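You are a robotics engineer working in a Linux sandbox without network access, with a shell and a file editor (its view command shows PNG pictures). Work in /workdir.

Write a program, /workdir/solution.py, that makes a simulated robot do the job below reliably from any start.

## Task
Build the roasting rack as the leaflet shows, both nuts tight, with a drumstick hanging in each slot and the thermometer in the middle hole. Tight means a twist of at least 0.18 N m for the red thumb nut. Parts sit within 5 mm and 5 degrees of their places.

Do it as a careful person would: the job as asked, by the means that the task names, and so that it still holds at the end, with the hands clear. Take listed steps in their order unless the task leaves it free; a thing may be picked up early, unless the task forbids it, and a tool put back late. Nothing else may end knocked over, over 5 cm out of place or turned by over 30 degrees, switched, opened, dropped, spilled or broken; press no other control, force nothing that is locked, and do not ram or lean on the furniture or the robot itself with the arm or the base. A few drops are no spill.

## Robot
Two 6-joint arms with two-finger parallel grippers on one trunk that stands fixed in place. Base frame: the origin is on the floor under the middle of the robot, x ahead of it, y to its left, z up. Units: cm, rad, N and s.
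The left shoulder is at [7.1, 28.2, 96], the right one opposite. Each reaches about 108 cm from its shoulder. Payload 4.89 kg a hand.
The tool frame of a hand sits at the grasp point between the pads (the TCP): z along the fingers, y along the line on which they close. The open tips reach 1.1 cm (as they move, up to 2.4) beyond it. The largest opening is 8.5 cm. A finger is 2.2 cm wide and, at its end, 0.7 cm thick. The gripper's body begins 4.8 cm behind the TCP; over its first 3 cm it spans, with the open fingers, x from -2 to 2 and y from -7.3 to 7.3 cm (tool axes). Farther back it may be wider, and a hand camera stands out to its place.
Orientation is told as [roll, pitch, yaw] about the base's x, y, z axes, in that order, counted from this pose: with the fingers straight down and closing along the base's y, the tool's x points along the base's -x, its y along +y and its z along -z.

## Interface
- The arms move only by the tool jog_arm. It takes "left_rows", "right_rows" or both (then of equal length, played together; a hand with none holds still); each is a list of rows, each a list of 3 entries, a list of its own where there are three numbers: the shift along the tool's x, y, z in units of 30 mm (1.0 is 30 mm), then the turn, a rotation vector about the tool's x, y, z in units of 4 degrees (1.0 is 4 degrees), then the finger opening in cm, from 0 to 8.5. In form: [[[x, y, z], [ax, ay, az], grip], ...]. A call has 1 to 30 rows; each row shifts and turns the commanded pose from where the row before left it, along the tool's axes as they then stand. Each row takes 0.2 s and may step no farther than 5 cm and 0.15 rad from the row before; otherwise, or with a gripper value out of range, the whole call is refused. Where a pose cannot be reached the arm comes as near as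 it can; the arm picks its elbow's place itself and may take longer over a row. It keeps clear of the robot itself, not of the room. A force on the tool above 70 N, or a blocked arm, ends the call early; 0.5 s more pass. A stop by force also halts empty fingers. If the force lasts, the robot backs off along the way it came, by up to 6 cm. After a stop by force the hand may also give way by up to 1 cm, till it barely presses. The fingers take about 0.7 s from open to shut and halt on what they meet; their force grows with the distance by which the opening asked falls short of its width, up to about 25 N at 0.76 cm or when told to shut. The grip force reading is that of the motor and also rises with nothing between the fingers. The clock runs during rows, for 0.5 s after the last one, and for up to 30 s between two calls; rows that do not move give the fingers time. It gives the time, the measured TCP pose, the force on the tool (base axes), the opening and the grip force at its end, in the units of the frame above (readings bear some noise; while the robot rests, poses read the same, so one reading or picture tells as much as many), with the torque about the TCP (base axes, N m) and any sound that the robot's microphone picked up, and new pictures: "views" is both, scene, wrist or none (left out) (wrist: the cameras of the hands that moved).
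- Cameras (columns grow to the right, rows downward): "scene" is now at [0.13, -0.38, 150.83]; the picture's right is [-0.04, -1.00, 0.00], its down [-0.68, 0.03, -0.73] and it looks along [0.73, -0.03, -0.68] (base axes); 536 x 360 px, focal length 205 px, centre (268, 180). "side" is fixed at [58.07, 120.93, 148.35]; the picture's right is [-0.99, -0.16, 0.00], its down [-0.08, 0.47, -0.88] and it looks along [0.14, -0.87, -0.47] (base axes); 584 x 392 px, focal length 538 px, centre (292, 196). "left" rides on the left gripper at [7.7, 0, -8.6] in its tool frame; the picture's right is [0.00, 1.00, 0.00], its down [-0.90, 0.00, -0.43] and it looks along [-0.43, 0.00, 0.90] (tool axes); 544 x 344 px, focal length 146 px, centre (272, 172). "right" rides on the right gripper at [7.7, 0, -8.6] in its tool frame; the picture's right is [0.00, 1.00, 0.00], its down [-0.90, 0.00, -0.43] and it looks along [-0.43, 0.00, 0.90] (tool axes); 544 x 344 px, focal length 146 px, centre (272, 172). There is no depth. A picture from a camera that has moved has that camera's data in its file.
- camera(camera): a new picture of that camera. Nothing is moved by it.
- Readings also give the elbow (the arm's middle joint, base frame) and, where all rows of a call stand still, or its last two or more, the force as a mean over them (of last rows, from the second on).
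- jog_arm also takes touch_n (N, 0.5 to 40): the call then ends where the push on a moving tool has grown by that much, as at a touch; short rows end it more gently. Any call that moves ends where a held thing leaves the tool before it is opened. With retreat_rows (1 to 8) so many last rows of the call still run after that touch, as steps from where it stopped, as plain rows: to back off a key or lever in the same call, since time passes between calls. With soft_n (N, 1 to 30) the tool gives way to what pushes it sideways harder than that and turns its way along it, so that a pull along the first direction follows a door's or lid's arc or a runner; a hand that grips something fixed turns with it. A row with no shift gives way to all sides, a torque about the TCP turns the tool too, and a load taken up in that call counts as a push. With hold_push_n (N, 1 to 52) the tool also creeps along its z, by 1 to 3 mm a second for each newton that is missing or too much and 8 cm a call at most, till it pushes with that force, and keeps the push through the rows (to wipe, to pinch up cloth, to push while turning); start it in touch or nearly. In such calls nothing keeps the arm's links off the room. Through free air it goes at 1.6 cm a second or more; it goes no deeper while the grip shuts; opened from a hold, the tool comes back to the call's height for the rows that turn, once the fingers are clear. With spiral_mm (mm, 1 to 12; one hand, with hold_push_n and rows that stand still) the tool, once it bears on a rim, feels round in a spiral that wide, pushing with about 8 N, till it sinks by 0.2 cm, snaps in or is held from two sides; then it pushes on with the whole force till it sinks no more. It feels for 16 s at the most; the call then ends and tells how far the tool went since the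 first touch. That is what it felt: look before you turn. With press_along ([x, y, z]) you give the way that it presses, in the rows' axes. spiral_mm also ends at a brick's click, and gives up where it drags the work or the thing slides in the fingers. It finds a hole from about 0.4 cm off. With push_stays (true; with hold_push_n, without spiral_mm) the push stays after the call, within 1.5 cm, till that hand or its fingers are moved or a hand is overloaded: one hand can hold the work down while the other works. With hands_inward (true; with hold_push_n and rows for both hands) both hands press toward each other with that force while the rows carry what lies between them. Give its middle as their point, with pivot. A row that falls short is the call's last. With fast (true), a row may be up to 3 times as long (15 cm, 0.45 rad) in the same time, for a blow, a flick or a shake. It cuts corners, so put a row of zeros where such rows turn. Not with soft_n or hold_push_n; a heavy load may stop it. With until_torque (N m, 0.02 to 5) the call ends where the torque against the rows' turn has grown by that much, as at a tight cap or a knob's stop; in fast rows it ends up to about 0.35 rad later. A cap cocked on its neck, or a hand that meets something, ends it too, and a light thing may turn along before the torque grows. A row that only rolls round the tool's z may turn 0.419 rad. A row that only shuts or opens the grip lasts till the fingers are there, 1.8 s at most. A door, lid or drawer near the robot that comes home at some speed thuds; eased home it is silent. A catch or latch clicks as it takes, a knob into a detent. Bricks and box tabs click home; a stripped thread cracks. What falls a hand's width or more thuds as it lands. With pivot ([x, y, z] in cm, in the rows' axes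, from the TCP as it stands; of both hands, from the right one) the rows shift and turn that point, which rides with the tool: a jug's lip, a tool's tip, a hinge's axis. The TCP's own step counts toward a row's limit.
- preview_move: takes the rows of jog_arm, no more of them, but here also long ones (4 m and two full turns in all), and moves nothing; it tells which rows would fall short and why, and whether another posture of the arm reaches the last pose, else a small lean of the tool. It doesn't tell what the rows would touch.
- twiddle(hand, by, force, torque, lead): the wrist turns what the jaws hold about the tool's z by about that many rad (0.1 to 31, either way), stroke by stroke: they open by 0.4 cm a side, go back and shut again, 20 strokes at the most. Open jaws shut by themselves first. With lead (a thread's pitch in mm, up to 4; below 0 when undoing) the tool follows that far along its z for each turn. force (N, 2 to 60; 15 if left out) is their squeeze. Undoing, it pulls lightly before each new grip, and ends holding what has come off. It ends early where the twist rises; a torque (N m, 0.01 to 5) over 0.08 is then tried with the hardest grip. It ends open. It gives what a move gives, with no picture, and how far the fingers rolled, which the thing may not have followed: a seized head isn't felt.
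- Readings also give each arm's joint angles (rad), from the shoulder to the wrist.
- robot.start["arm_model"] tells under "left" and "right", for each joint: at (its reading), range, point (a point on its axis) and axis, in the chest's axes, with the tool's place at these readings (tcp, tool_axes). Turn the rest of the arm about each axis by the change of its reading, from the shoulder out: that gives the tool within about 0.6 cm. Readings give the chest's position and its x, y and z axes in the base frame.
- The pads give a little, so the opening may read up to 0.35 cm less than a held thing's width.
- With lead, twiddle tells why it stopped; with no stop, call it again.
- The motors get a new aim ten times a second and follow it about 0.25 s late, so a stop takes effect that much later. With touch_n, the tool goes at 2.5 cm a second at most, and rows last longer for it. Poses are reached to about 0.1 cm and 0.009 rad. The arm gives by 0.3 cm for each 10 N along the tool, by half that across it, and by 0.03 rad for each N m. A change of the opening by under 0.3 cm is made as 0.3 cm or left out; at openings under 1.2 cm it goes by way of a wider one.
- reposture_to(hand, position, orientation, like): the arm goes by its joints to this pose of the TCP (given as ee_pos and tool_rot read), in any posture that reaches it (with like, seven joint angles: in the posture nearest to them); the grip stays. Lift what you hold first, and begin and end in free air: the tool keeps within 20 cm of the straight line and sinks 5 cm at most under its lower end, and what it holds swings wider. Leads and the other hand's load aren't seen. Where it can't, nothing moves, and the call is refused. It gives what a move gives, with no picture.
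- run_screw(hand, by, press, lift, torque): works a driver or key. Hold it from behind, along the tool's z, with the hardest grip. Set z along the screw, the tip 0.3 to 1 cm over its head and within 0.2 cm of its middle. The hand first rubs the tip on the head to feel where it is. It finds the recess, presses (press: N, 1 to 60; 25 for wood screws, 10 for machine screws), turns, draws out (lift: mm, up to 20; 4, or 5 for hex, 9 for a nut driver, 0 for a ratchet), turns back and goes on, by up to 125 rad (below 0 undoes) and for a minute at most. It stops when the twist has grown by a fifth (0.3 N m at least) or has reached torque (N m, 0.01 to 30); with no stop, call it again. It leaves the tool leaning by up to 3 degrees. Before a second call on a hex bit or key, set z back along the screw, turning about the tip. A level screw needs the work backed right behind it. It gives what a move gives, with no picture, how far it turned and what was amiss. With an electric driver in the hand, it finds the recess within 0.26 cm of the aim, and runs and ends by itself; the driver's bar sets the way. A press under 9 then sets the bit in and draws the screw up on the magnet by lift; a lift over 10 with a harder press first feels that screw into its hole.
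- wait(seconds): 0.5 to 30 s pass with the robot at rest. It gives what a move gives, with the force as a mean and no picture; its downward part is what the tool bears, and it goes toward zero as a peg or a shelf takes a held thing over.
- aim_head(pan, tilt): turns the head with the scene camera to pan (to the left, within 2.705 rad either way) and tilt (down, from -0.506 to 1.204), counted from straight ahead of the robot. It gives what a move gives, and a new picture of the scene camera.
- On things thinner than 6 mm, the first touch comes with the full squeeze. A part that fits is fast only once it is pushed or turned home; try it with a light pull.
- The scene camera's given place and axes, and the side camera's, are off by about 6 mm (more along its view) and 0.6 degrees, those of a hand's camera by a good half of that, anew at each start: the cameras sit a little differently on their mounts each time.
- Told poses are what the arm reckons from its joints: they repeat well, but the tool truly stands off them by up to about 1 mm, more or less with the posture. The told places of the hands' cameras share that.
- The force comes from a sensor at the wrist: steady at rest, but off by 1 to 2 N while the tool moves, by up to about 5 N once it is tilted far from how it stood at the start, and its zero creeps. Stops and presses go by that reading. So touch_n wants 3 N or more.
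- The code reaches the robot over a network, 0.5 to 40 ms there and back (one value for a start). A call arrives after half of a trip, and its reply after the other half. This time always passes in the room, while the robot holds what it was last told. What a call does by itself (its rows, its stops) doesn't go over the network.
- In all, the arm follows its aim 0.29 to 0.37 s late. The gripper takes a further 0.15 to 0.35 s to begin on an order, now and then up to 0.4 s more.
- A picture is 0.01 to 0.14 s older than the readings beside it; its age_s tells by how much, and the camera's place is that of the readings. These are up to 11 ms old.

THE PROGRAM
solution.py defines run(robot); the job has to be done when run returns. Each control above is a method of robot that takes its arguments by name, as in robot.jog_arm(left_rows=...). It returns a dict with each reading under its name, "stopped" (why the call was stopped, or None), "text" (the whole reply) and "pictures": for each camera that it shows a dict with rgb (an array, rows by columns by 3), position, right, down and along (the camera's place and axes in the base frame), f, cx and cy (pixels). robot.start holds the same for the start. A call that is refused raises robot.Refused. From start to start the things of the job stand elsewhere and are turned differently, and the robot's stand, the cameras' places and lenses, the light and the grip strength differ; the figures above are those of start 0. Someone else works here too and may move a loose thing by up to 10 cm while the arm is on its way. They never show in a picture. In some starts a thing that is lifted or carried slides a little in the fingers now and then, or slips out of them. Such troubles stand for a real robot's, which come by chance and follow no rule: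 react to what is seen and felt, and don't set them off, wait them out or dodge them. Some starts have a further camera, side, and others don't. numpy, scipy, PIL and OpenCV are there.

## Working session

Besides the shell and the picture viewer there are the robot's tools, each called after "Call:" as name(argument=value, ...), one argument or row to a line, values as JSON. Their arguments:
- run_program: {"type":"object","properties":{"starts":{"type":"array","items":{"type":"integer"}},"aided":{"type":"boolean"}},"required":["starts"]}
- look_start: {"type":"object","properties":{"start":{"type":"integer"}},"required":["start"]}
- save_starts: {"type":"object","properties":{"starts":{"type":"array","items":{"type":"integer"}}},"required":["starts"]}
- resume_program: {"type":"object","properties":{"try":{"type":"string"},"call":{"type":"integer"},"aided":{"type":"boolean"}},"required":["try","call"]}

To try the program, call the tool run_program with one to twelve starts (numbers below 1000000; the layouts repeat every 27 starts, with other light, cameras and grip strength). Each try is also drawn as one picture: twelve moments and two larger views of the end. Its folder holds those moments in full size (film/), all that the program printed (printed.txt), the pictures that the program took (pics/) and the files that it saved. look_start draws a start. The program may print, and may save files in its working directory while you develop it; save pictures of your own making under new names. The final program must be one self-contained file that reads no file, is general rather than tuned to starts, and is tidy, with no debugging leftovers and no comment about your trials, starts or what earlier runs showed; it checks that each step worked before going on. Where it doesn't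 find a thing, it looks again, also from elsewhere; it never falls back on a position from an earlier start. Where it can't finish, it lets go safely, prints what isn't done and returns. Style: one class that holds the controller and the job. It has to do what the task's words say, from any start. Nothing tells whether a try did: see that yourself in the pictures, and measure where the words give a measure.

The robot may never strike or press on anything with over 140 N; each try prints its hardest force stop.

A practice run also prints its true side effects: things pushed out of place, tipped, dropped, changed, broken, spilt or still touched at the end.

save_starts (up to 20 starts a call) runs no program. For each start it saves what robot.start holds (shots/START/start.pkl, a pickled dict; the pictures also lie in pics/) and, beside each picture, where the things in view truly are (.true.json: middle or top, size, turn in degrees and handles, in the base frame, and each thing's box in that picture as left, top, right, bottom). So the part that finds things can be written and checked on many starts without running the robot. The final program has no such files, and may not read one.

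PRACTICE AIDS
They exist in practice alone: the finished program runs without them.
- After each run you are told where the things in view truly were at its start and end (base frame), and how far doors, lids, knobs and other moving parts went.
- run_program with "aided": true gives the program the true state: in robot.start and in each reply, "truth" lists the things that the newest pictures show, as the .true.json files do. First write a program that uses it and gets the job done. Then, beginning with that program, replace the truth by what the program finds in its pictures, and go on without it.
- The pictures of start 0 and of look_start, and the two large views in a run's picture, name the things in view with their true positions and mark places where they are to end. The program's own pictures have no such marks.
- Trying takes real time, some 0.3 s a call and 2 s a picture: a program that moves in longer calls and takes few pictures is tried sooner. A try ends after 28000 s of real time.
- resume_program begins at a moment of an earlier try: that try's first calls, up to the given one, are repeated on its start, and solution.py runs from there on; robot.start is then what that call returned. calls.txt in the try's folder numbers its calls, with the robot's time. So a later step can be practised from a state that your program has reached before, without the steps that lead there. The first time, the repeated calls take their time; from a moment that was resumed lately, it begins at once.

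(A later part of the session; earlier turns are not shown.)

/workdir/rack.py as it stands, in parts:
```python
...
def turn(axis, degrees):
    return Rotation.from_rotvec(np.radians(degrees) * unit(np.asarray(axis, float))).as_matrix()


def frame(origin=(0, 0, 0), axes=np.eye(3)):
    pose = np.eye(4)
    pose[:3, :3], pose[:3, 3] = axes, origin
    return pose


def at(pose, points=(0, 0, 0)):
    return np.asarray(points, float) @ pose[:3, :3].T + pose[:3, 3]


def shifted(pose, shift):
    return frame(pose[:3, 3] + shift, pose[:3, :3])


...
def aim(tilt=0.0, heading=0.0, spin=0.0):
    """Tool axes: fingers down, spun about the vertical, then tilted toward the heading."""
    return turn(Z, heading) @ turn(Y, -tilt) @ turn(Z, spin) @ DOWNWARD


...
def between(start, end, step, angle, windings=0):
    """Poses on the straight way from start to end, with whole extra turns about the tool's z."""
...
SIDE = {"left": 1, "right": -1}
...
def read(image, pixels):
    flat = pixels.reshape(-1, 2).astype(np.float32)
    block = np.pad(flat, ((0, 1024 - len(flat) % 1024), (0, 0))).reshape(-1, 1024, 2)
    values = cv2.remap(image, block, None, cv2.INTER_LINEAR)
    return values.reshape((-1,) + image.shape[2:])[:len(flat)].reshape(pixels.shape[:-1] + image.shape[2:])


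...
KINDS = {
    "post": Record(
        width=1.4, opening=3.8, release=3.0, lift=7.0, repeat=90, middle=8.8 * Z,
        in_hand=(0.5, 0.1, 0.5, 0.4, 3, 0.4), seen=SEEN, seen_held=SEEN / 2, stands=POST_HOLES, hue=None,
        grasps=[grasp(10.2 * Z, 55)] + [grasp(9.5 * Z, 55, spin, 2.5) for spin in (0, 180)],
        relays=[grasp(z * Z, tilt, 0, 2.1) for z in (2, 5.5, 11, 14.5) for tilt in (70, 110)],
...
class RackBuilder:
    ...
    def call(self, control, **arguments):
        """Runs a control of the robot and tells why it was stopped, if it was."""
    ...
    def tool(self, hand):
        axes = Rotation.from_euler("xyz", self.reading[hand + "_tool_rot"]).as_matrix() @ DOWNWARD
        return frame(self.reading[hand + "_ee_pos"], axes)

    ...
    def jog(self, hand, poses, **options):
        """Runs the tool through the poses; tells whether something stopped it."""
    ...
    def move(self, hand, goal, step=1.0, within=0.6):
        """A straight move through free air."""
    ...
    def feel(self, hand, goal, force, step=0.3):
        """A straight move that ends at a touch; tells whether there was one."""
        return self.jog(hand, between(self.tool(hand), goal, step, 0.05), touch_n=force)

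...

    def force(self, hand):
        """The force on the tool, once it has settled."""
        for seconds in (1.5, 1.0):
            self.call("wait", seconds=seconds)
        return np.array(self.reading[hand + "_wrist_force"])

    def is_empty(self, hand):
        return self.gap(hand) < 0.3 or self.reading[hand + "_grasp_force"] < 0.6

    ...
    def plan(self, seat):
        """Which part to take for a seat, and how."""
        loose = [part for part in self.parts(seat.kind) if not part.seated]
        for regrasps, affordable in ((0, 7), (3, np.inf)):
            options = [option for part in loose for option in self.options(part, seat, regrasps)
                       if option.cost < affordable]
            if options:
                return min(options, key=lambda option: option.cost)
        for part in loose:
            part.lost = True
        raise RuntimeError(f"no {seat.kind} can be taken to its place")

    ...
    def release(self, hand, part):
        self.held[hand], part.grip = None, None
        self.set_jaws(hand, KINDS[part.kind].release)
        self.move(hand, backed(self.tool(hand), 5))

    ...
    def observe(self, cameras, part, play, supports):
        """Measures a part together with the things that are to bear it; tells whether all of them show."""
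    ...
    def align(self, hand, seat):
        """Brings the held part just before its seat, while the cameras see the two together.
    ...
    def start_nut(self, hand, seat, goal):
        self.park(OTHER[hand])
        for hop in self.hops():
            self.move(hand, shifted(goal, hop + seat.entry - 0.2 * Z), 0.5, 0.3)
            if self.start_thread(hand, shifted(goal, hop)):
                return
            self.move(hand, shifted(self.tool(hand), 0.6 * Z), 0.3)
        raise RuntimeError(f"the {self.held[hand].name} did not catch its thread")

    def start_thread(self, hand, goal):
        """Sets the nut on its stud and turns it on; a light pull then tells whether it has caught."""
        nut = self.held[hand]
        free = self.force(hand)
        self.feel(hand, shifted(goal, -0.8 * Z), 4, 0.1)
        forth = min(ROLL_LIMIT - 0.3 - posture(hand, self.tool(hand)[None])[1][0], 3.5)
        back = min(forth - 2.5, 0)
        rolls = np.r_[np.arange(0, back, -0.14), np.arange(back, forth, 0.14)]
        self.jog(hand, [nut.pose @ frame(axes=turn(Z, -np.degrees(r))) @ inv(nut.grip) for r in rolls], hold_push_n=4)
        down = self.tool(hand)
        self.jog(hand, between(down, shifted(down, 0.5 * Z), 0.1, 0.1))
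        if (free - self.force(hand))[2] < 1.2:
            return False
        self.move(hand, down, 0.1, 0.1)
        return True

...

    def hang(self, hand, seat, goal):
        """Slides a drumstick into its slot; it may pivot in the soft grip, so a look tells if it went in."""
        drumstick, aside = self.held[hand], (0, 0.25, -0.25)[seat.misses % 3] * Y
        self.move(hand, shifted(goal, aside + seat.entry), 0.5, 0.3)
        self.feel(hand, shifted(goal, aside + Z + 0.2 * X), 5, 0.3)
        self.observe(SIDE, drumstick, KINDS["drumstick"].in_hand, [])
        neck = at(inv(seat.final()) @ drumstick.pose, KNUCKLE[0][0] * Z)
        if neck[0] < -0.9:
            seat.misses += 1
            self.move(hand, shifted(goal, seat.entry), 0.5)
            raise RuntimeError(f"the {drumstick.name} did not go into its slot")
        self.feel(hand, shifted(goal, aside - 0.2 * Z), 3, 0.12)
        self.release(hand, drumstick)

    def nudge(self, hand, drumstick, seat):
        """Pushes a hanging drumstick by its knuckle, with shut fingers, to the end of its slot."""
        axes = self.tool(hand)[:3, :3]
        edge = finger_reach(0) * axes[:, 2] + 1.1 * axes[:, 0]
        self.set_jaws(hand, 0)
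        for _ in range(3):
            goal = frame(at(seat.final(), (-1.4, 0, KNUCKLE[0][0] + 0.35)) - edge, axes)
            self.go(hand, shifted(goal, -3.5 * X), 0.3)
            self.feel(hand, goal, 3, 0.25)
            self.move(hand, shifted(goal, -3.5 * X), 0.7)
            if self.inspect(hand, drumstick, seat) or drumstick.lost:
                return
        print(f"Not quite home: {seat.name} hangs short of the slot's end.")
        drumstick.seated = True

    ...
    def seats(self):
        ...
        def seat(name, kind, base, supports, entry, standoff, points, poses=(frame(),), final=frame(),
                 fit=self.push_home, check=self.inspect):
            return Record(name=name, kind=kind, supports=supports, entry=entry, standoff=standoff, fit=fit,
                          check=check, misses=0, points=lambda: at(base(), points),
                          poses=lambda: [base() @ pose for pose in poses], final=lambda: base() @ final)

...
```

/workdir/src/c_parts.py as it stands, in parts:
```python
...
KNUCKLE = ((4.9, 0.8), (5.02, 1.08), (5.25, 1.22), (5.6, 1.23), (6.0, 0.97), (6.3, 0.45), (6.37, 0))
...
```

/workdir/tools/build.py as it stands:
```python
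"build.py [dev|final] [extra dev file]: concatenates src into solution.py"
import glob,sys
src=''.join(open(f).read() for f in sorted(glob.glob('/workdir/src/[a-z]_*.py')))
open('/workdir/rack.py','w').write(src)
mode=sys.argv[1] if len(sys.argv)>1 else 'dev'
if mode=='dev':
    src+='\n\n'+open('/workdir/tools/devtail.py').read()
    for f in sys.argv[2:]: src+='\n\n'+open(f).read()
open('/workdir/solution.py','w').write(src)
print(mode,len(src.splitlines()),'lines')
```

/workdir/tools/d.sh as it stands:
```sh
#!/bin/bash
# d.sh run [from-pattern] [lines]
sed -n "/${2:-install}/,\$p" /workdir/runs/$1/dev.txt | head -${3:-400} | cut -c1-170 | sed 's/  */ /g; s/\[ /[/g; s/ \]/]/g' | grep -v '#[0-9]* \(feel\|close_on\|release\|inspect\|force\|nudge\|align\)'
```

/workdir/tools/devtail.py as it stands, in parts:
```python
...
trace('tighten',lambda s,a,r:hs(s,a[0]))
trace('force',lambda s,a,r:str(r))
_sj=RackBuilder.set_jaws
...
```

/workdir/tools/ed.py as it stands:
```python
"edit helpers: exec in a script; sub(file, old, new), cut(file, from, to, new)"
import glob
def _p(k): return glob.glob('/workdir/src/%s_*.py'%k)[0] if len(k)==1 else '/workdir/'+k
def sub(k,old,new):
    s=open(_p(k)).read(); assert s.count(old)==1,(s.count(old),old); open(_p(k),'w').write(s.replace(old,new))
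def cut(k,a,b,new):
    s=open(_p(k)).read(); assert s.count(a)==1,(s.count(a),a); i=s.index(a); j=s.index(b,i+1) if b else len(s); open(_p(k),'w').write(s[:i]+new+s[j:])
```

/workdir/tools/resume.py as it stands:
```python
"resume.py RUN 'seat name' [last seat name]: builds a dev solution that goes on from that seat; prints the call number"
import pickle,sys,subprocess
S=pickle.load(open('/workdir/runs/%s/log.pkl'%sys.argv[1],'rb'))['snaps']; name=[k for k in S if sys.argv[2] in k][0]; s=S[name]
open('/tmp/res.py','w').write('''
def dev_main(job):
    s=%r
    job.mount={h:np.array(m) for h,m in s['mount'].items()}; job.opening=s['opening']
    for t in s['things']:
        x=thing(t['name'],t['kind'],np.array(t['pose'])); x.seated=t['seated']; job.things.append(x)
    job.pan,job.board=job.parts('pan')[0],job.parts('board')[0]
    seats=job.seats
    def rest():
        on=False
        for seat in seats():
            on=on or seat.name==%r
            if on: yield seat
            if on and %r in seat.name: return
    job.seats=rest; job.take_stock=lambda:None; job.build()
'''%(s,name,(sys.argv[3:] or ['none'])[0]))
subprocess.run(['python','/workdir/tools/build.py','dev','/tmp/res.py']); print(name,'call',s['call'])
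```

```bash
cd /workdir && cat > /tmp/ftest.py <<'E'
def dev_main(job):
    h='right'
    job.move(h, frame((70,-20,105),aim()),3.5)
    base=job.tool(h)
    def series(tag,n,s):
        out=[]
        for _ in range(n):
            job.call('wait',seconds=s); out.append(job.reading[h+'_wrist_force'][2])
        print(tag,s,' '.join('%.1f'%x for x in out))
    series('rest',30,1.0); series('rest',10,5.0)
    for k in range(4):
        job.move(h,shifted(base,-1*Z),0.5,0.3); series('down',8,1.0)
        job.jog(h,[job.tool(h)@frame(axes=turn(Z,a*(1-2*(k%2)))) for a in range(8,160,8)]); d=job.tool(h)
        job.jog(h,between(d,shifted(d,0.5*Z),.1,.1)); series('up',8,1.0); base=shifted(job.tool(h),.5*Z)
E
python tools/build.py dev /tmp/ftest.py
```

```text
dev 1787 lines
```

Call:
run_program(
  starts=[202,188],
  aided=true,
)

```text
start 202: the program ran to its end; ended at 230 s after 117 calls; force stops 0; side effects: none; picture: runs/043_start202/film.png
truly, at the start (base frame, cm): rack post middle [70.5, 39.5, 84.6], turned -90.0 degrees; rack post middle [70.5, 32.5, 84.6], turned -90.0 degrees; slotted rail middle [97.0, 1.0, 77.0], turned -90.0 degrees; spiced drumstick middle [87.0, 41.0, 77.9], turned -90.0 degrees; spiced drumstick middle [87.0, 34.4, 77.9], turned -90.0 degrees; spiced drumstick middle [87.0, 27.8, 77.9], turned -90.0 degrees; spiced drumstick middle [87.0, -25.8, 77.9], turned -90.0 degrees; spiced drumstick middle [87.0, -32.4, 77.9], turned -90.0 degrees; spiced drumstick middle [87.0, -39.0, 77.9], turned -90.0 degrees; oven thermometer middle [70.5, -37.5, 80.1], turned -90.0 degrees; red thumb nut middle [68.1, -3.4, 76.2], turned 159.0 degrees; red thumb nut middle [73.2, -16.7, 76.2], turned 161.0 degrees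; ribbed meat tray middle [87.0, 34.4, 76.3], turned -90.0 degrees; ribbed meat tray middle [87.0, -32.4, 76.3], turned -90.0 degrees
truly, at the end (base frame, cm): rack post middle [70.5, 39.5, 84.6], turned -90.0 degrees; rack post middle [70.5, 32.5, 84.6], turned -90.0 degrees; slotted rail middle [97.0, 1.0, 77.0], turned -90.0 degrees; spiced drumstick middle [87.0, 41.0, 77.9], turned -90.0 degrees; spiced drumstick middle [87.0, 34.4, 77.9], turned -90.0 degrees; spiced drumstick middle [87.0, 27.8, 77.9], turned -90.0 degrees; spiced drumstick middle [87.0, -25.8, 77.9], turned -90.0 degrees; spiced drumstick middle [87.0, -32.4, 77.9], turned -90.0 degrees; spiced drumstick middle [87.0, -39.0, 77.9], turned -90.0 degrees; oven thermometer middle [70.5, -37.5, 80.1], turned -90.0 degrees; red thumb nut middle [68.1, -3.4, 76.2], turned 159.0 degrees; red thumb nut middle [73.2, -16.7, 76.2], turned 161.0 degrees; ribbed meat tray middle [87.0, -32.4, 76.3], turned -90.0 degrees; white prep board middle [83.0, 1.0, 78.4], turned -90.0 degrees; drip pan middle [84.5, 1.0, 77.2], turned -90.0 degrees; ribbed meat tray middle [87.0, 34.4, 76.3], turned -90.0 degrees
rest 1.0 0.3 0.4 0.4 0.4 0.5 0.5 0.6 0.6 0.5 0.6 0.5 0.5 0.6 0.4 0.5 0.5 0.7 0.6 0.6 0.5 0.5 0.6 0.4 0.6 0.6 0.5 0.6 0.3 0.7 0.4
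rest 5.0 0.9 0.5 0.6 0.5 0.7 0.4 0.5 0.7 0.5 0.6
down 1.0 0.7 0.8 1.0 0.9 0.7 0.7 0.8 0.7
up 1.0 -0.4 -0.4 -0.5 -0.1 -0.3 -0.4 -0.2 -0.4
down 1.0 0.3 0.3 0.3 0.2 0.2 0.3 0.5 0.1
up 1.0 -0.5 -0.2 -0.4 -0.5 -0.2 -0.4 -0.3 -0.3
down 1.0 -0.1 -0.1 0.0 0.0 -0.2 0.0 0.0 0.1
up 1.0 0.2 0.1 0.2 0.1 0.2 0.3 0.1 0.2
down 1.0 0.6 0.7 0.5 0.5 0.6 0.5 0.6 0.6
up 1.0 -0.5 -0.3 -0.5 -0.3 -0.2 -0.5 -0.4 -0.4
real 164 s, robot 230 s, views 0

start 188: the program ran to its end; ended at 230 s after 117 calls; force stops 0; side effects: none; picture: runs/043_start188/film.png
truly, at the start (base frame, cm): rack post middle [75.5, 49.5, 84.6], turned -90.0 degrees; rack post middle [75.5, 42.5, 84.6], turned -90.0 degrees; slotted rail middle [102.0, 11.0, 77.0], turned -90.0 degrees; spiced drumstick middle [92.0, 51.0, 77.9], turned -90.0 degrees; spiced drumstick middle [92.0, 44.4, 77.9], turned -90.0 degrees; spiced drumstick middle [92.0, 37.8, 77.9], turned -90.0 degrees; spiced drumstick middle [92.0, -15.8, 77.9], turned -90.0 degrees; spiced drumstick middle [92.0, -22.4, 77.9], turned -90.0 degrees; spiced drumstick middle [92.0, -29.0, 77.9], turned -90.0 degrees; oven thermometer middle [75.5, -27.5, 80.1], turned -90.0 degrees; red thumb nut middle [77.5, 13.6, 76.2], turned -112.0 degrees; red thumb nut middle [72.1, 12.7, 76.2], turned 110.0 degrees; ribbed meat tray middle [92.0, 44.4, 76.3], turned -90.0 degrees
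truly, at the end (base frame, cm): rack post middle [75.5, 49.5, 84.6], turned -90.0 degrees; rack post middle [75.5, 42.5, 84.6], turned -90.0 degrees; slotted rail middle [102.0, 11.0, 77.0], turned -90.0 degrees; spiced drumstick middle [92.0, 51.0, 77.9], turned -90.0 degrees; spiced drumstick middle [92.0, 44.4, 77.9], turned -90.0 degrees; spiced drumstick middle [92.0, 37.8, 77.9], turned -90.0 degrees; spiced drumstick middle [92.0, -15.8, 77.9], turned -90.0 degrees; spiced drumstick middle [92.0, -22.4, 77.9], turned -90.0 degrees; spiced drumstick middle [92.0, -29.0, 77.9], turned -90.0 degrees; oven thermometer middle [75.5, -27.5, 80.1], turned -90.0 degrees; red thumb nut middle [77.5, 13.6, 76.2], turned -112.0 degrees; red thumb nut middle [72.1, 12.7, 76.2], turned 110.0 degrees; ribbed meat tray middle [92.0, -22.4, 76.3], turned -90.0 degrees; ribbed meat tray middle [92.0, 44.4, 76.3], turned -90.0 degrees
rest 1.0 -0.2 -0.3 -0.3 -0.2 -0.1 0.1 -0.4 -0.2 -0.2 0.0 0.0 -0.3 -0.4 0.1 0.0 -0.2 0.0 -0.2 -0.1 -0.2 -0.2 -0.1 -0.3 -0.3 -0.2 0.0 -0.1 -0.1 -0.3 -0.1
rest 5.0 -0.2 -0.1 -0.4 -0.2 -0.3 -0.2 0.0 0.0 0.0 -0.3
down 1.0 0.4 0.6 0.4 0.3 0.2 0.3 0.3 0.3
up 1.0 -0.5 -0.7 -0.7 -1.0 -0.6 -0.7 -0.7 -0.5
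down 1.0 0.0 -0.2 -0.2 -0.3 -0.2 -0.4 -0.1 -0.3
up 1.0 -0.7 -0.8 -0.9 -0.5 -0.6 -0.7 -0.6 -0.8
down 1.0 -0.3 -0.4 -0.3 -0.3 -0.5 -0.3 -0.1 -0.3
up 1.0 -0.8 -0.7 -0.4 -0.5 -0.6 -0.7 -0.5 -0.8
down 1.0 -0.3 -0.2 -0.6 -0.4 -0.5 -0.3 -0.2 -0.1
up 1.0 -0.6 -0.7 -0.8 -0.6 -0.4 -0.7 -0.7 -0.6
real 165 s, robot 230 s, views 0
```

```bash
cd /workdir && cat > /tmp/ftest.py <<'E'
def dev_main(job):
    h='right'
    job.move(h, frame((80,-20,96),aim()),3.5)
    base=job.tool(h)
    def pull(n,dz,rows):
        out=[]
        for _ in range(n):
            d=job.tool(h); job.jog(h,[shifted(d,dz*(k+1)/rows*Z) for k in range(rows)])
            job.call('wait',seconds=1.0); out.append(job.reading[h+'_wrist_force'][2])
        return out
    for rows in (1,4):
        A=[]
        for k in range(10):
            job.move(h,shifted(base,-1*Z),0.5,0.3); job.feel(h,shifted(job.tool(h),-.5*Z),4,.1)
            job.jog(h,[job.tool(h)@frame(axes=turn(Z,a*(1-2*(k%2)))) for a in range(8,160,8)])
            A.append(pull(5,.15,rows)); base=frame(at(base),job.tool(h)[:3,:3])
        A=np.array(A); print(rows,'mean',A.mean(0),'sd',A.std(0),'sd of mean3',A[:,1:4].mean(1).std().round(2),'step sd',np.diff(A).std().round(2)); print(A[:4])
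E
python tools/build.py dev /tmp/ftest.py
```

```text
dev 1790 lines
```

Call:
run_program(
  starts=[202,188],
  aided=true,
)

```text
start 202: the program ran to its end; ended at 420 s after 261 calls; force stops 0; side effects: none; picture: runs/044_start202/film.png
truly, at the start (base frame, cm): rack post middle [70.5, 39.5, 84.6], turned -90.0 degrees; rack post middle [70.5, 32.5, 84.6], turned -90.0 degrees; slotted rail middle [97.0, 1.0, 77.0], turned -90.0 degrees; spiced drumstick middle [87.0, 41.0, 77.9], turned -90.0 degrees; spiced drumstick middle [87.0, 34.4, 77.9], turned -90.0 degrees; spiced drumstick middle [87.0, 27.8, 77.9], turned -90.0 degrees; spiced drumstick middle [87.0, -25.8, 77.9], turned -90.0 degrees; spiced drumstick middle [87.0, -32.4, 77.9], turned -90.0 degrees; spiced drumstick middle [87.0, -39.0, 77.9], turned -90.0 degrees; oven thermometer middle [70.5, -37.5, 80.1], turned -90.0 degrees; red thumb nut middle [68.1, -3.4, 76.2], turned 159.0 degrees; red thumb nut middle [73.2, -16.7, 76.2], turned 161.0 degrees; ribbed meat tray middle [87.0, 34.4, 76.3], turned -90.0 degrees; ribbed meat tray middle [87.0, -32.4, 76.3], turned -90.0 degrees
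truly, at the end (base frame, cm): rack post middle [70.5, 39.5, 84.6], turned -90.0 degrees; rack post middle [70.5, 32.5, 84.6], turned -90.0 degrees; slotted rail middle [97.0, 1.0, 77.0], turned -90.0 degrees; spiced drumstick middle [87.0, 41.0, 77.9], turned -90.0 degrees; spiced drumstick middle [87.0, 34.4, 77.9], turned -90.0 degrees; spiced drumstick middle [87.0, 27.8, 77.9], turned -90.0 degrees; spiced drumstick middle [87.0, -25.8, 77.9], turned -90.0 degrees; spiced drumstick middle [87.0, -32.4, 77.9], turned -90.0 degrees; spiced drumstick middle [87.0, -39.0, 77.9], turned -90.0 degrees; oven thermometer middle [70.5, -37.5, 80.1], turned -90.0 degrees; red thumb nut middle [68.1, -3.4, 76.2], turned 159.0 degrees; red thumb nut middle [73.2, -16.7, 76.2], turned 161.0 degrees; ribbed meat tray middle [87.0, -32.4, 76.3], turned -90.0 degrees; drip pan middle [84.5, 1.0, 77.2], turned -90.0 degrees; white prep board middle [83.0, 1.0, 78.4], turned -90.0 degrees; ribbed meat tray middle [87.0, 34.4, 76.3], turned -90.0 degrees
1 mean [0.51 0.44 0.2  0.23 0.11] sd [0.36 0.3  0.33 0.31 0.42] sd of mean3 0.27 step sd 0.33
[[ 0.7  0.5  0.2  0.4  0.4]
 [ 0.2 -0.2  0.1 -0.2 -0.1]
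 [ 0.6  0.6  0.1  0.1  0.4]
 [ 1.1  0.9  0.6  0.6  0.8]]
4 mean [ 0.35  0.18  0.22  0.12 -0.04] sd [0.26 0.26 0.27 0.31 0.35] sd of mean3 0.19 step sd 0.35
[[ 0.8  0.   0.   0.1 -0.3]
 [ 0.1  0.1  0.   0.7  0. ]
 [ 0.1  0.1  0.1  0.3 -0.2]
 [ 0.2  0.1  0.2 -0.2 -0.3]]
real 330 s, robot 420 s, views 0

start 188: the program ran to its end; ended at 420 s after 261 calls; force stops 0; side effects: none; picture: runs/044_start188/film.png
truly, at the start (base frame, cm): rack post middle [75.5, 49.5, 84.6], turned -90.0 degrees; rack post middle [75.5, 42.5, 84.6], turned -90.0 degrees; slotted rail middle [102.0, 11.0, 77.0], turned -90.0 degrees; spiced drumstick middle [92.0, 51.0, 77.9], turned -90.0 degrees; spiced drumstick middle [92.0, 44.4, 77.9], turned -90.0 degrees; spiced drumstick middle [92.0, 37.8, 77.9], turned -90.0 degrees; spiced drumstick middle [92.0, -15.8, 77.9], turned -90.0 degrees; spiced drumstick middle [92.0, -22.4, 77.9], turned -90.0 degrees; spiced drumstick middle [92.0, -29.0, 77.9], turned -90.0 degrees; oven thermometer middle [75.5, -27.5, 80.1], turned -90.0 degrees; red thumb nut middle [77.5, 13.6, 76.2], turned -112.0 degrees; red thumb nut middle [72.1, 12.7, 76.2], turned 110.0 degrees; ribbed meat tray middle [92.0, 44.4, 76.3], turned -90.0 degrees
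truly, at the end (base frame, cm): rack post middle [75.5, 49.5, 84.6], turned -90.0 degrees; rack post middle [75.5, 42.5, 84.6], turned -90.0 degrees; slotted rail middle [102.0, 11.0, 77.0], turned -90.0 degrees; spiced drumstick middle [92.0, 51.0, 77.9], turned -90.0 degrees; spiced drumstick middle [92.0, 44.4, 77.9], turned -90.0 degrees; spiced drumstick middle [92.0, 37.8, 77.9], turned -90.0 degrees; spiced drumstick middle [92.0, -15.8, 77.9], turned -90.0 degrees; spiced drumstick middle [92.0, -22.4, 77.9], turned -90.0 degrees; spiced drumstick middle [92.0, -29.0, 77.9], turned -90.0 degrees; oven thermometer middle [75.5, -27.5, 80.1], turned -90.0 degrees; red thumb nut middle [77.5, 13.6, 76.2], turned -112.0 degrees; red thumb nut middle [72.1, 12.7, 76.2], turned 110.0 degrees; ribbed meat tray middle [92.0, -22.4, 76.3], turned -90.0 degrees; drip pan middle [89.5, 11.0, 77.2], turned -90.0 degrees; white prep board middle [88.0, 11.0, 78.4], turned -90.0 degrees; ribbed meat tray middle [92.0, 44.4, 76.3], turned -90.0 degrees
1 mean [-0.22 -0.29 -0.48 -0.51 -0.61] sd [0.24 0.25 0.33 0.2  0.3 ] sd of mean3 0.23 step sd 0.24
[[-0.3  0.  -0.1 -0.2 -0.3]
 [ 0.  -0.1 -0.2 -0.3 -0.4]
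 [-0.3 -0.1 -0.1 -0.6 -0.9]
 [ 0.  -0.2 -0.3 -0.5 -0.2]]
4 mean [-0.51 -0.58 -0.7  -0.76 -0.84] sd [0.24 0.24 0.24 0.23 0.3 ] sd of mean3 0.18 step sd 0.24
[[-0.4 -0.7 -0.7 -0.6 -0.9]
 [-0.3 -0.6 -1.  -1.1 -1.2]
 [-1.1 -1.  -0.7 -0.8 -1.2]
 [-0.6 -0.8 -0.9 -1.1 -0.9]]
real 326 s, robot 420 s, views 0
```

```bash
cd /workdir && grep -n "self.force(\|misses" src/*.py && python - <<'E'
exec(open('tools/ed.py').read())
cut('f','    def force(self, hand):','    def is_empty(','''    def heft(self, hand):
        """The load on the tool, as a mean over a few small lifts, since each move leaves the reading a little off."""
        start, loads = self.tool(hand), []
        for height in (0.4, 0.55, 0.7):
            self.jog(hand, between(self.tool(hand), shifted(start, height * Z), 0.05, 0.1))
            self.call("wait", seconds=1.0)
            loads.append(-self.reading[hand + "_wrist_force"][2])
        return np.mean(loads)

''')
sub('f','''        free = self.force(hand)
''','''        free = self.heft(hand)
''')
sub('f','''        self.jog(hand, between(down, shifted(down, 0.5 * Z), 0.1, 0.1))
        if (free - self.force(hand))[2] < 1.2:
''','''        if self.heft(hand) - free < 1.1:
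''')
sub('f','''        """Sets the nut on its stud and turns it on; a light pull then tells whether it has caught."""''',
'''        """Sets the nut on its stud and turns it on; if it has caught, it then lifts the post and the rail's end."""''')
sub('f','''            self.move(hand, shifted(self.tool(hand), 0.6 * Z), 0.3)
        raise RuntimeError(f"the {self.held[hand].name} did not catch''','''            self.move(hand, shifted(self.tool(hand), 0.4 * Z), 0.3)
        raise RuntimeError(f"the {self.held[hand].name} did not catch''')
cut('f','        """Which part to take for a seat, and how."""','        for part in loose:\n            part.lost = True','''        """Which part to take for a seat, and how; one that lies in the way there comes first."""
        loose = [part for part in self.parts(seat.kind) if not part.seated]
        in_the_way = [part for part in loose if norm(at(part.pose) - at(seat.final())) < 6]
        for parts, (regrasps, affordable) in itertools.product((in_the_way, loose), ((0, 7), (3, np.inf))):
            options = [option for part in parts for option in self.options(part, seat, regrasps)
                       if option.cost < affordable]
            if options:
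                return min(options, key=lambda option: option.cost)
''')
cut('f','    def hang(self, hand, seat, goal):','    def nudge(','''    def hang(self, hand, seat, goal):
        """Slides a drumstick into its slot; it may pivot in the soft grip, so a look tells if it went in."""
        drumstick = self.held[hand]
        for count, aside in enumerate(np.outer((0, 0.22, -0.22), Y)):
            goal = self.align(hand, seat) if count else goal
            self.move(hand, shifted(goal, aside + seat.entry), 0.5, 0.3)
            self.feel(hand, shifted(goal, aside + Z + 0.2 * X), 5, 0.3)
            self.observe(SIDE, drumstick, KINDS["drumstick"].in_hand, [])
            if at(inv(seat.final()) @ drumstick.pose, KNUCKLE[0][0] * Z)[0] > -0.9:
                self.feel(hand, shifted(goal, aside - 0.2 * Z), 3, 0.12)
                return self.release(hand, drumstick)
            self.move(hand, shifted(goal, seat.entry), 0.5)
        raise RuntimeError(f"the {drumstick.name} did not go into its slot")

''')
sub('f','''                          check=check, misses=0, points=''','''                          check=check, points=''')
E
sed -i "s/^trace('force',/trace('heft',/" tools/devtail.py; sed -i "s/\\\\|force\\\\|/\\\\|heft\\\\|/" tools/d.sh
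sed -n '/#230 tighten/,$p' runs/042_start202/dev.txt | cut -c1-150 | sed -n '1,22p'; grep -n "^ *23[3-8]\b" runs/042_start202/calls.txt | cut -c1-150
```

```text
src/c_parts.py:89:    """A number for the face of the nut that each ray meets first; 0 where it misses."""
src/f_job.py:723:        free = self.force(hand)
src/f_job.py:731:        if (free - self.force(hand))[2] < 1.2:
src/f_job.py:753:        drumstick, aside = self.held[hand], (0, 0.25, -0.25)[seat.misses % 3] * Y
src/f_job.py:759:            seat.misses += 1
src/f_job.py:847:                          check=check, misses=0, points=lambda: at(base(), points),
 399.4   #230 tighten right nut 1 the right nut
 399.4     twiddle [84.44, -18.05, 95.64] the grip shut on nothing
 421.2     S31 rail sup 0.54 at [83.98  0.77 92.5 ] lean 0.0/0 E[-0.12 -0.23  0.  ]
 421.2     -> p [84.45, -18.03, 98.67] F [0.2, 1.1, -0.2] T [-0.19, 0.03, -0.02] gap 3.84/0.0
 421.2   #236 find_again nut 1
 453.7     search nut 4.3s 1
 453.7     S32 nut sup 0.39 at [ 84.36 -18.52  93.98] lean 90.2/97 E[-0.04 -0.02 -0.02]
 453.7     F33 fallen nut 14.4s 3
 453.7        nut sup 0.33 at [ 84.38 -18.53  93.87] lean 69.0/97 E[-0.02 -0.03 -0.13]
 453.7        nut sup 0.33 at [ 84.39 -18.54  93.83] lean 67.1/97 E[-0.01 -0.04 -0.17]
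 453.7        nut sup 0.25 at [ 84.62 -18.5   93.83] lean 78.0/97 E[ 0.22 -0.   -0.17]
 453.7     #258 identify nut 1
 487.6       -> I34 True nut 1 sup 0.38 at [ 84.33 -18.48  93.96] lean 96.6/97 E[-0.07  0.02 -0.04] axis [ 0.64 -0.76 -0.11]
 487.6   #267 take right nut 2
 497.8     M35 nut 2 sup 0.50 at [68.04 -3.43 76.09] lean 0.1/0 E[-0.06 -0.03 -0.11] mv 0.02
 499.9     M36 nut 2 sup 0.47 at [68.05 -3.43 76.08] lean 0.1/0 E[-0.05 -0.03 -0.12] mv 0.01
 500.8     #275 feel right
 502.8       -> False short [-0.    0.03 -0.02] p [68.05, -3.46, 77.95] F [0.0, 0.4, 0.3] T [-0.06, 0.02, 0.0] gap 4.44/0.0
 502.8     #276 close_on right nut 2
 505.8       -> p [68.04, -3.46, 77.95] F [0.0, 0.3, 0.6] T [-0.07, 0.02, 0.0] gap 2.56/34.9
 507.5   #279 align right the right nut
 507.5     !!! the right arm has no clear way
233:233 418.9 s wait
234:234 420.2 s jog_arm
235:235 421.2 s wait
236:236 421.2 s camera
237:237 423.6 s jog_arm
238:238 424.6 s wait
```

```bash
cd /workdir && python tools/resume.py 042_start202 'right nut' 'slot 3' && sed -i "s/^    seats=job.seats/    job.parts('nut')[0].lost=True; job.opening['right']=3.8\n    seats=job.seats/" /tmp/res.py && python tools/build.py dev /tmp/res.py
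```

```text
dev 1791 lines
the right nut call 186
dev 1792 lines
```

Call:
resume_program(
  try="042_start202",
  call=235,
  aided=true,
)

```text
start 202: the program ran to its end; ended at 1162 s after 216 calls; force stops 0; side effects: none; picture: runs/045_start202/film.png
truly, at the start (base frame, cm): rack post middle [70.5, 39.5, 84.6], turned -90.0 degrees; rack post middle [70.5, 32.5, 84.6], turned -90.0 degrees; slotted rail middle [97.0, 1.0, 77.0], turned -90.0 degrees; spiced drumstick middle [87.0, 41.0, 77.9], turned -90.0 degrees; spiced drumstick middle [87.0, 34.4, 77.9], turned -90.0 degrees; spiced drumstick middle [87.0, 27.8, 77.9], turned -90.0 degrees; spiced drumstick middle [87.0, -25.8, 77.9], turned -90.0 degrees; spiced drumstick middle [87.0, -32.4, 77.9], turned -90.0 degrees; spiced drumstick middle [87.0, -39.0, 77.9], turned -90.0 degrees; oven thermometer middle [70.5, -37.5, 80.1], turned -90.0 degrees; red thumb nut middle [68.1, -3.4, 76.2], turned 159.0 degrees; red thumb nut middle [73.2, -16.7, 76.2], turned 161.0 degrees; ribbed meat tray middle [87.0, 34.4, 76.3], turned -90.0 degrees; ribbed meat tray middle [87.0, -32.4, 76.3], turned -90.0 degrees
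truly, at the end (base frame, cm): rack post middle [84.3, 19.6, 84.6], turned -91.0 degrees; rack post middle [84.3, -17.6, 84.6], turned -91.0 degrees; slotted rail middle [84.0, 1.0, 92.5], turned -90.0 degrees; spiced drumstick middle [87.0, 41.0, 77.9], turned -90.0 degrees; spiced drumstick middle [87.0, 34.4, 77.9], turned -90.0 degrees; spiced drumstick middle [87.0, 27.8, 77.9], turned -90.0 degrees; spiced drumstick middle [87.0, -25.8, 77.9], turned -90.0 degrees; spiced drumstick middle [87.0, -32.4, 77.9], turned -90.0 degrees; spiced drumstick middle [83.1, -1.8, 87.8], turned -63.0 degrees; oven thermometer middle [70.5, -37.5, 80.1], turned -90.0 degrees; red thumb nut middle [84.3, 19.5, 93.5], turned 35.0 degrees; red thumb nut middle [84.3, -17.5, 93.5], turned 63.0 degrees
The rack is built.
real 1720 s, robot 1162 s, views 36
```

```bash
cd /workdir && sed -n '/install/,$p' runs/045_start202/dev.txt | cut -c1-170 | sed 's/  */ /g; s/\[ /[/g; s/ \]/]/g' | grep -v "jaws\|#[0-9]* \(heft\|feel\|close\|release\)" | cut -c1-140 | head -90
```

```text
 421.2 #0 install the right nut
 422.2 #1 find_again nut 1
 454.3 search nut 3.9s 1
 454.3 S0 nut sup 0.37 at [84.35 -18.5 93.97] lean 90.3/97 E[-0.05 -0. -0.03]
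 454.3 F1 fallen nut 13.5s 5
 454.3 nut sup 0.32 at [84.37 -18.52 93.85] lean 68.3/97 E[-0.03 -0.02 -0.15]
 454.3 nut sup 0.32 at [84.37 -18.54 93.87] lean 69.6/97 E[-0.03 -0.04 -0.13]
 454.3 nut sup 0.31 at [84.38 -18.52 93.85] lean 68.2/97 E[-0.02 -0.02 -0.15]
 454.3 #23 identify nut 1
 486.9 -> I2 True nut 1 sup 0.37 at [84.32 -18.48 93.97] lean 96.8/97 E[-0.08 0.02 -0.03] axis [0.64 -0.76 -0.12]
 486.9 #32 take right nut 1
 524.1 M3 nut 1 sup 0.56 at [84.29 -18.41 93.97] lean 96.8/97 E[-0.11 0.09 -0.03] mv 0.07
 526.4 M4 nut 1 sup 0.51 at [84.33 -18.41 93.97] lean 96.8/97 E[-0.07 0.09 -0.03] mv 0.03
 529.5 -> False short [0.02 0.04 -0.01] p [85.18, -20.19, 94.85] F [-2.8, 2.5, 0.7] T [-0.29, -0.21, -0.23] gap 4.44/0.1
 532.5 -> p [85.19, -20.18, 94.84] F [-2.9, 2.0, 0.8] T [-0.28, -0.22, -0.25] gap 2.59/34.8
 534.2 #44 put_down right
 543.6 -> True short [0.02 0.02 -0.39] p [71.77, -18.96, 77.84] F [1.5, 1.2, 1.5] T [-0.14, 0.15, -0.19] gap 2.59/34.0
 547.7 #50 take right nut 1
 551.6 M5 nut 1 sup 0.46 at [72.84 -18.98 76.2] lean 0.0/0 E[-0.16 -0.08 -0.] mv 0.20
 553.8 M6 nut 1 sup 0.45 at [72.8 -18.96 76.19] lean 0.0/0 E[-0.2 -0.06 -0.01] mv 0.04
 556.9 -> False short [0. -0.02 -0.01] p [72.8, -18.94, 78.05] F [0.1, 0.1, 0.5] T [-0.03, 0.03, 0.0] gap 4.37/0.2
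 559.9 -> p [72.8, -18.94, 78.06] F [0.1, 0.4, 0.7] T [-0.07, 0.02, 0.01] gap 2.48/34.9
 561.7 #61 align right the right nut
 573.8 S7 rail sup 0.34 at [84.13 1.03 92.5] lean 0.0/0 E[0.03 0.03 0.]
 573.8 M8 nut 1 sup 0.32 at [84.73 -17.58 95.62] lean 0.7/1 E[0.03 0.02 -0.18] mv 0.28
 573.8 M8 rail sup 0.36 at [84.15 1.02 92.48] lean 0.3/0 E[0.05 0.02 -0.02] mv 0.03
 577.9 S9 rail sup 0.32 at [84.14 1.04 92.5] lean 0.0/0 E[0.04 0.04 0.]
 577.9 M10 nut 1 sup 0.27 at [84.33 -17.57 94.97] lean 0.3/0 E[0.03 0.03 -0.23] mv 0.06
 577.9 M10 rail sup 0.35 at [84.18 1.03 92.46] lean 0.3/0 E[0.08 0.03 -0.04] mv 0.05
 583.7 #76 start_thread right
 594.1 -> 0.09999999999999999
 598.7 -> True short [0.06 0.04 -0.49] p [84.05, -17.71, 95.94] F [-0.2, 1.5, 1.3] T [-0.07, 0.02, 0.0] gap 2.44/34.9
 614.8 -> 2.3000000000000003
 616.9 #91 tighten right nut 1 the right nut
 616.9 twiddle [84.22, -17.57, 95.8] None
 680.6 twiddle [84.43, -17.6, 95.59] None
 747.4 twiddle [84.38, -17.63, 95.62] the twist at the wrist rose to the torque asked for
 786.5 S11 rail sup 0.50 at [83.85 0.92 92.5] lean 0.0/0 E[-0.15 -0.08 0.]
 786.5 -> p [84.36, -17.62, 98.6] F [-0.1, 0.0, -0.6] T [-0.02, 0.0, -0.03] gap 3.72/0.1
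 786.5 #99 install the left nut
 787.8 #100 take left nut 2
 793.4 M12 nut 2 sup 0.36 at [68.22 -3.35 76.09] lean 0.1/0 E[0.12 0.05 -0.11] mv 0.22
 795.5 M13 nut 2 sup 0.33 at [68.24 -3.36 76.08] lean 0.1/0 E[0.14 0.04 -0.12] mv 0.02
 798.4 -> False short [0.02 0.06 -0.01] p [68.22, -3.42, 77.94] F [0.7, -0.8, 0.4] T [0.12, 0.1, 0.02] gap 4.39/0.1
 801.6 -> p [68.22, -3.42, 77.94] F [0.5, -0.9, 0.4] T [0.13, 0.07, 0.01] gap 2.56/34.7
 803.3 #111 align left the left nut
 814.9 S14 rail sup 0.31 at [84.01 0.91 92.5] lean 0.0/0 E[0.01 -0.09 0.]
 814.9 M15 nut 2 sup 0.36 at [83.95 19.6 95.84] lean 0.1/0 E[0.15 0.1 -0.06] mv 0.10
 814.9 M15 rail sup 0.32 at [84. 0.94 92.48] lean 0.1/0 E[0. -0.06 -0.02] mv 0.04
 818.9 S16 rail sup 0.33 at [84.02 0.89 92.5] lean 0.0/0 E[0.02 -0.11 0.]
 818.9 M17 nut 2 sup 0.40 at [84.06 19.54 95.01] lean 0.2/0 E[0.16 0.04 0.01] mv 0.06
 818.9 M17 rail sup 0.35 at [84.01 0.91 92.5] lean 0.2/0 E[0.01 -0.09 0.] mv 0.02
 825.2 #125 start_thread left
 835.3 -> 0.5666666666666667
 839.0 -> True short [0.05 0.01 -0.82] p [83.96, 19.49, 95.94] F [0.5, -0.5, 1.3] T [0.07, 0.06, 0.01] gap 2.56/34.6
 854.7 -> 0.0
 860.1 #141 start_thread left
 870.2 -> 0.2333333333333333
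 874.1 -> True short [0.09 0.06 -0.82] p [84.01, 19.55, 95.94] F [1.0, -1.0, 1.0] T [0.15, 0.13, 0.0] gap 2.56/34.7
 889.9 -> 3.733333333333333
 893.1 #157 tighten left nut 2 the left nut
 893.1 twiddle [84.31, 19.69, 95.7] None
 958.3 twiddle [84.35, 19.57, 95.58] None
1022.6 twiddle [84.23, 19.62, 95.49] the twist at the wrist rose to the torque asked for
1073.7 S18 rail sup 0.39 at [84.05 1.1 92.5] lean 0.0/0 E[0.05 0.1 0.]
1073.7 -> p [84.21, 19.65, 98.46] F [0.5, -1.5, 0.1] T [0.23, 0.06, 0.01] gap 3.72/0.1
1073.7 #165 install the drumstick in slot 3
1075.0 #166 take right drumstick 3
1085.6 M19 drumstick 3 sup 0.54 at [86.93 -39.01 77.9] lean 90.1/90 E[-0.07 -0.01 -0.] mv 0.05
1087.6 M20 drumstick 3 sup 0.53 at [86.89 -38.99 77.9] lean 90.1/90 E[-0.11 0.01 0.] mv 0.05
1090.5 -> False short [-0.01 -0.02 -0.04] p [85.05, -38.71, 79.14] F [-0.6, -0.5, -1.0] T [0.03, -0.02, 0.02] gap 5.52/0.0
1098.1 -> p [85.04, -38.71, 79.16] F [-1.0, -0.9, -0.5] T [0.06, -0.09, 0.03] gap 4.15/6.6
1100.1 #181 align right the drumstick in slot 3
1114.5 S21 rail sup 0.43 at [84.14 1.04 92.5] lean 0.0/0 E[0.14 0.04 0.]
1114.5 M22 drumstick 3 sup 0.36 at [78.39 -1.82 88.84] lean 0.6/0 E[0.19 -0.02 -0.06] mv 0.19
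1114.5 M22 rail sup 0.52 at [84.13 1.05 92.54] lean 0.2/0 E[0.13 0.05 0.04] mv 0.04
1118.4 S23 rail sup 0.44 at [84.18 1.02 92.5] lean 0.0/0 E[0.18 0.02 0.]
1118.4 M24 drumstick 3 sup 0.36 at [79.14 -1.74 88.83] lean 0.6/1 E[0.24 -0.04 -0.07] mv 0.02
1118.4 M24 rail sup 0.50 at [84.18 1.03 92.51] lean 0.1/0 E[0.18 0.03 0.01] mv 0.01
1123.5 -> False short [0.08 0.02 -0.01] p [81.74, -1.79, 86.94] F [0.2, 2.2, -1.6] T [-0.1, -0.15, -0.4] gap 4.15/6.4
1125.6 S25 rail sup 0.44 at [84.11 1.03 92.5] lean 0.0/0 E[0.11 0.03 0.]
1125.6 M26 drumstick 3 sup 0.32 at [83.16 -1.8 88.86] lean 0.7/1 E[0.16 0. -0.04] mv 0.14
1129.0 -> False short [-0.03 -0. -0.11] p [81.65, -1.77, 85.84] F [-0.1, 1.8, 1.4] T [-0.05, -0.21, -0.32] gap 4.15/6.8
1133.3 #203 nudge right drumstick 3 the drumstick in slot 3
1144.8 -> False short [0.01 -0.03 -0.02] p [79.81, -1.78, 94.9] F [-0.2, 1.2, -0.9] T [-0.05, -0.26, -0.25] gap 0.0/25.5
1146.5 #209 inspect right drumstick 3 the drumstick in slot 3
1153.3 S27 rail sup 0.36 at [84.04 1.12 92.5] lean 0.0/0 E[0.04 0.12 0.]
1153.3 M28 drumstick 3 sup 0.43 at [83.2 -1.8 87.66] lean 0.8/0 E[0.1 -0. -0.14] mv 0.16
1153.3 #214 empty_hands
```

```bash
cd /workdir && cp -r src backup/src_046 && python tools/build.py dev && timeout 400 python tools/sim.py 5 26 2>&1 | tail -6
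```

```text
dev 1774 lines
5 [89.23 -4.  ] 451s cpu 109 low 0.16 the drumstick in slot 4 place/hang/feel left board ball arm4 row 2/3 relays 1 slopes ['-12', '12', '12', '12', '-12', '-12']  
26 [89.23 11.  ] 429s cpu 45 low 0.08 the drumstick in slot 2 place/hang/feel right board ball arm4 row 2/3 relays 0 slopes ['12', '-12', '12', '12', '-12', '-12']  
```

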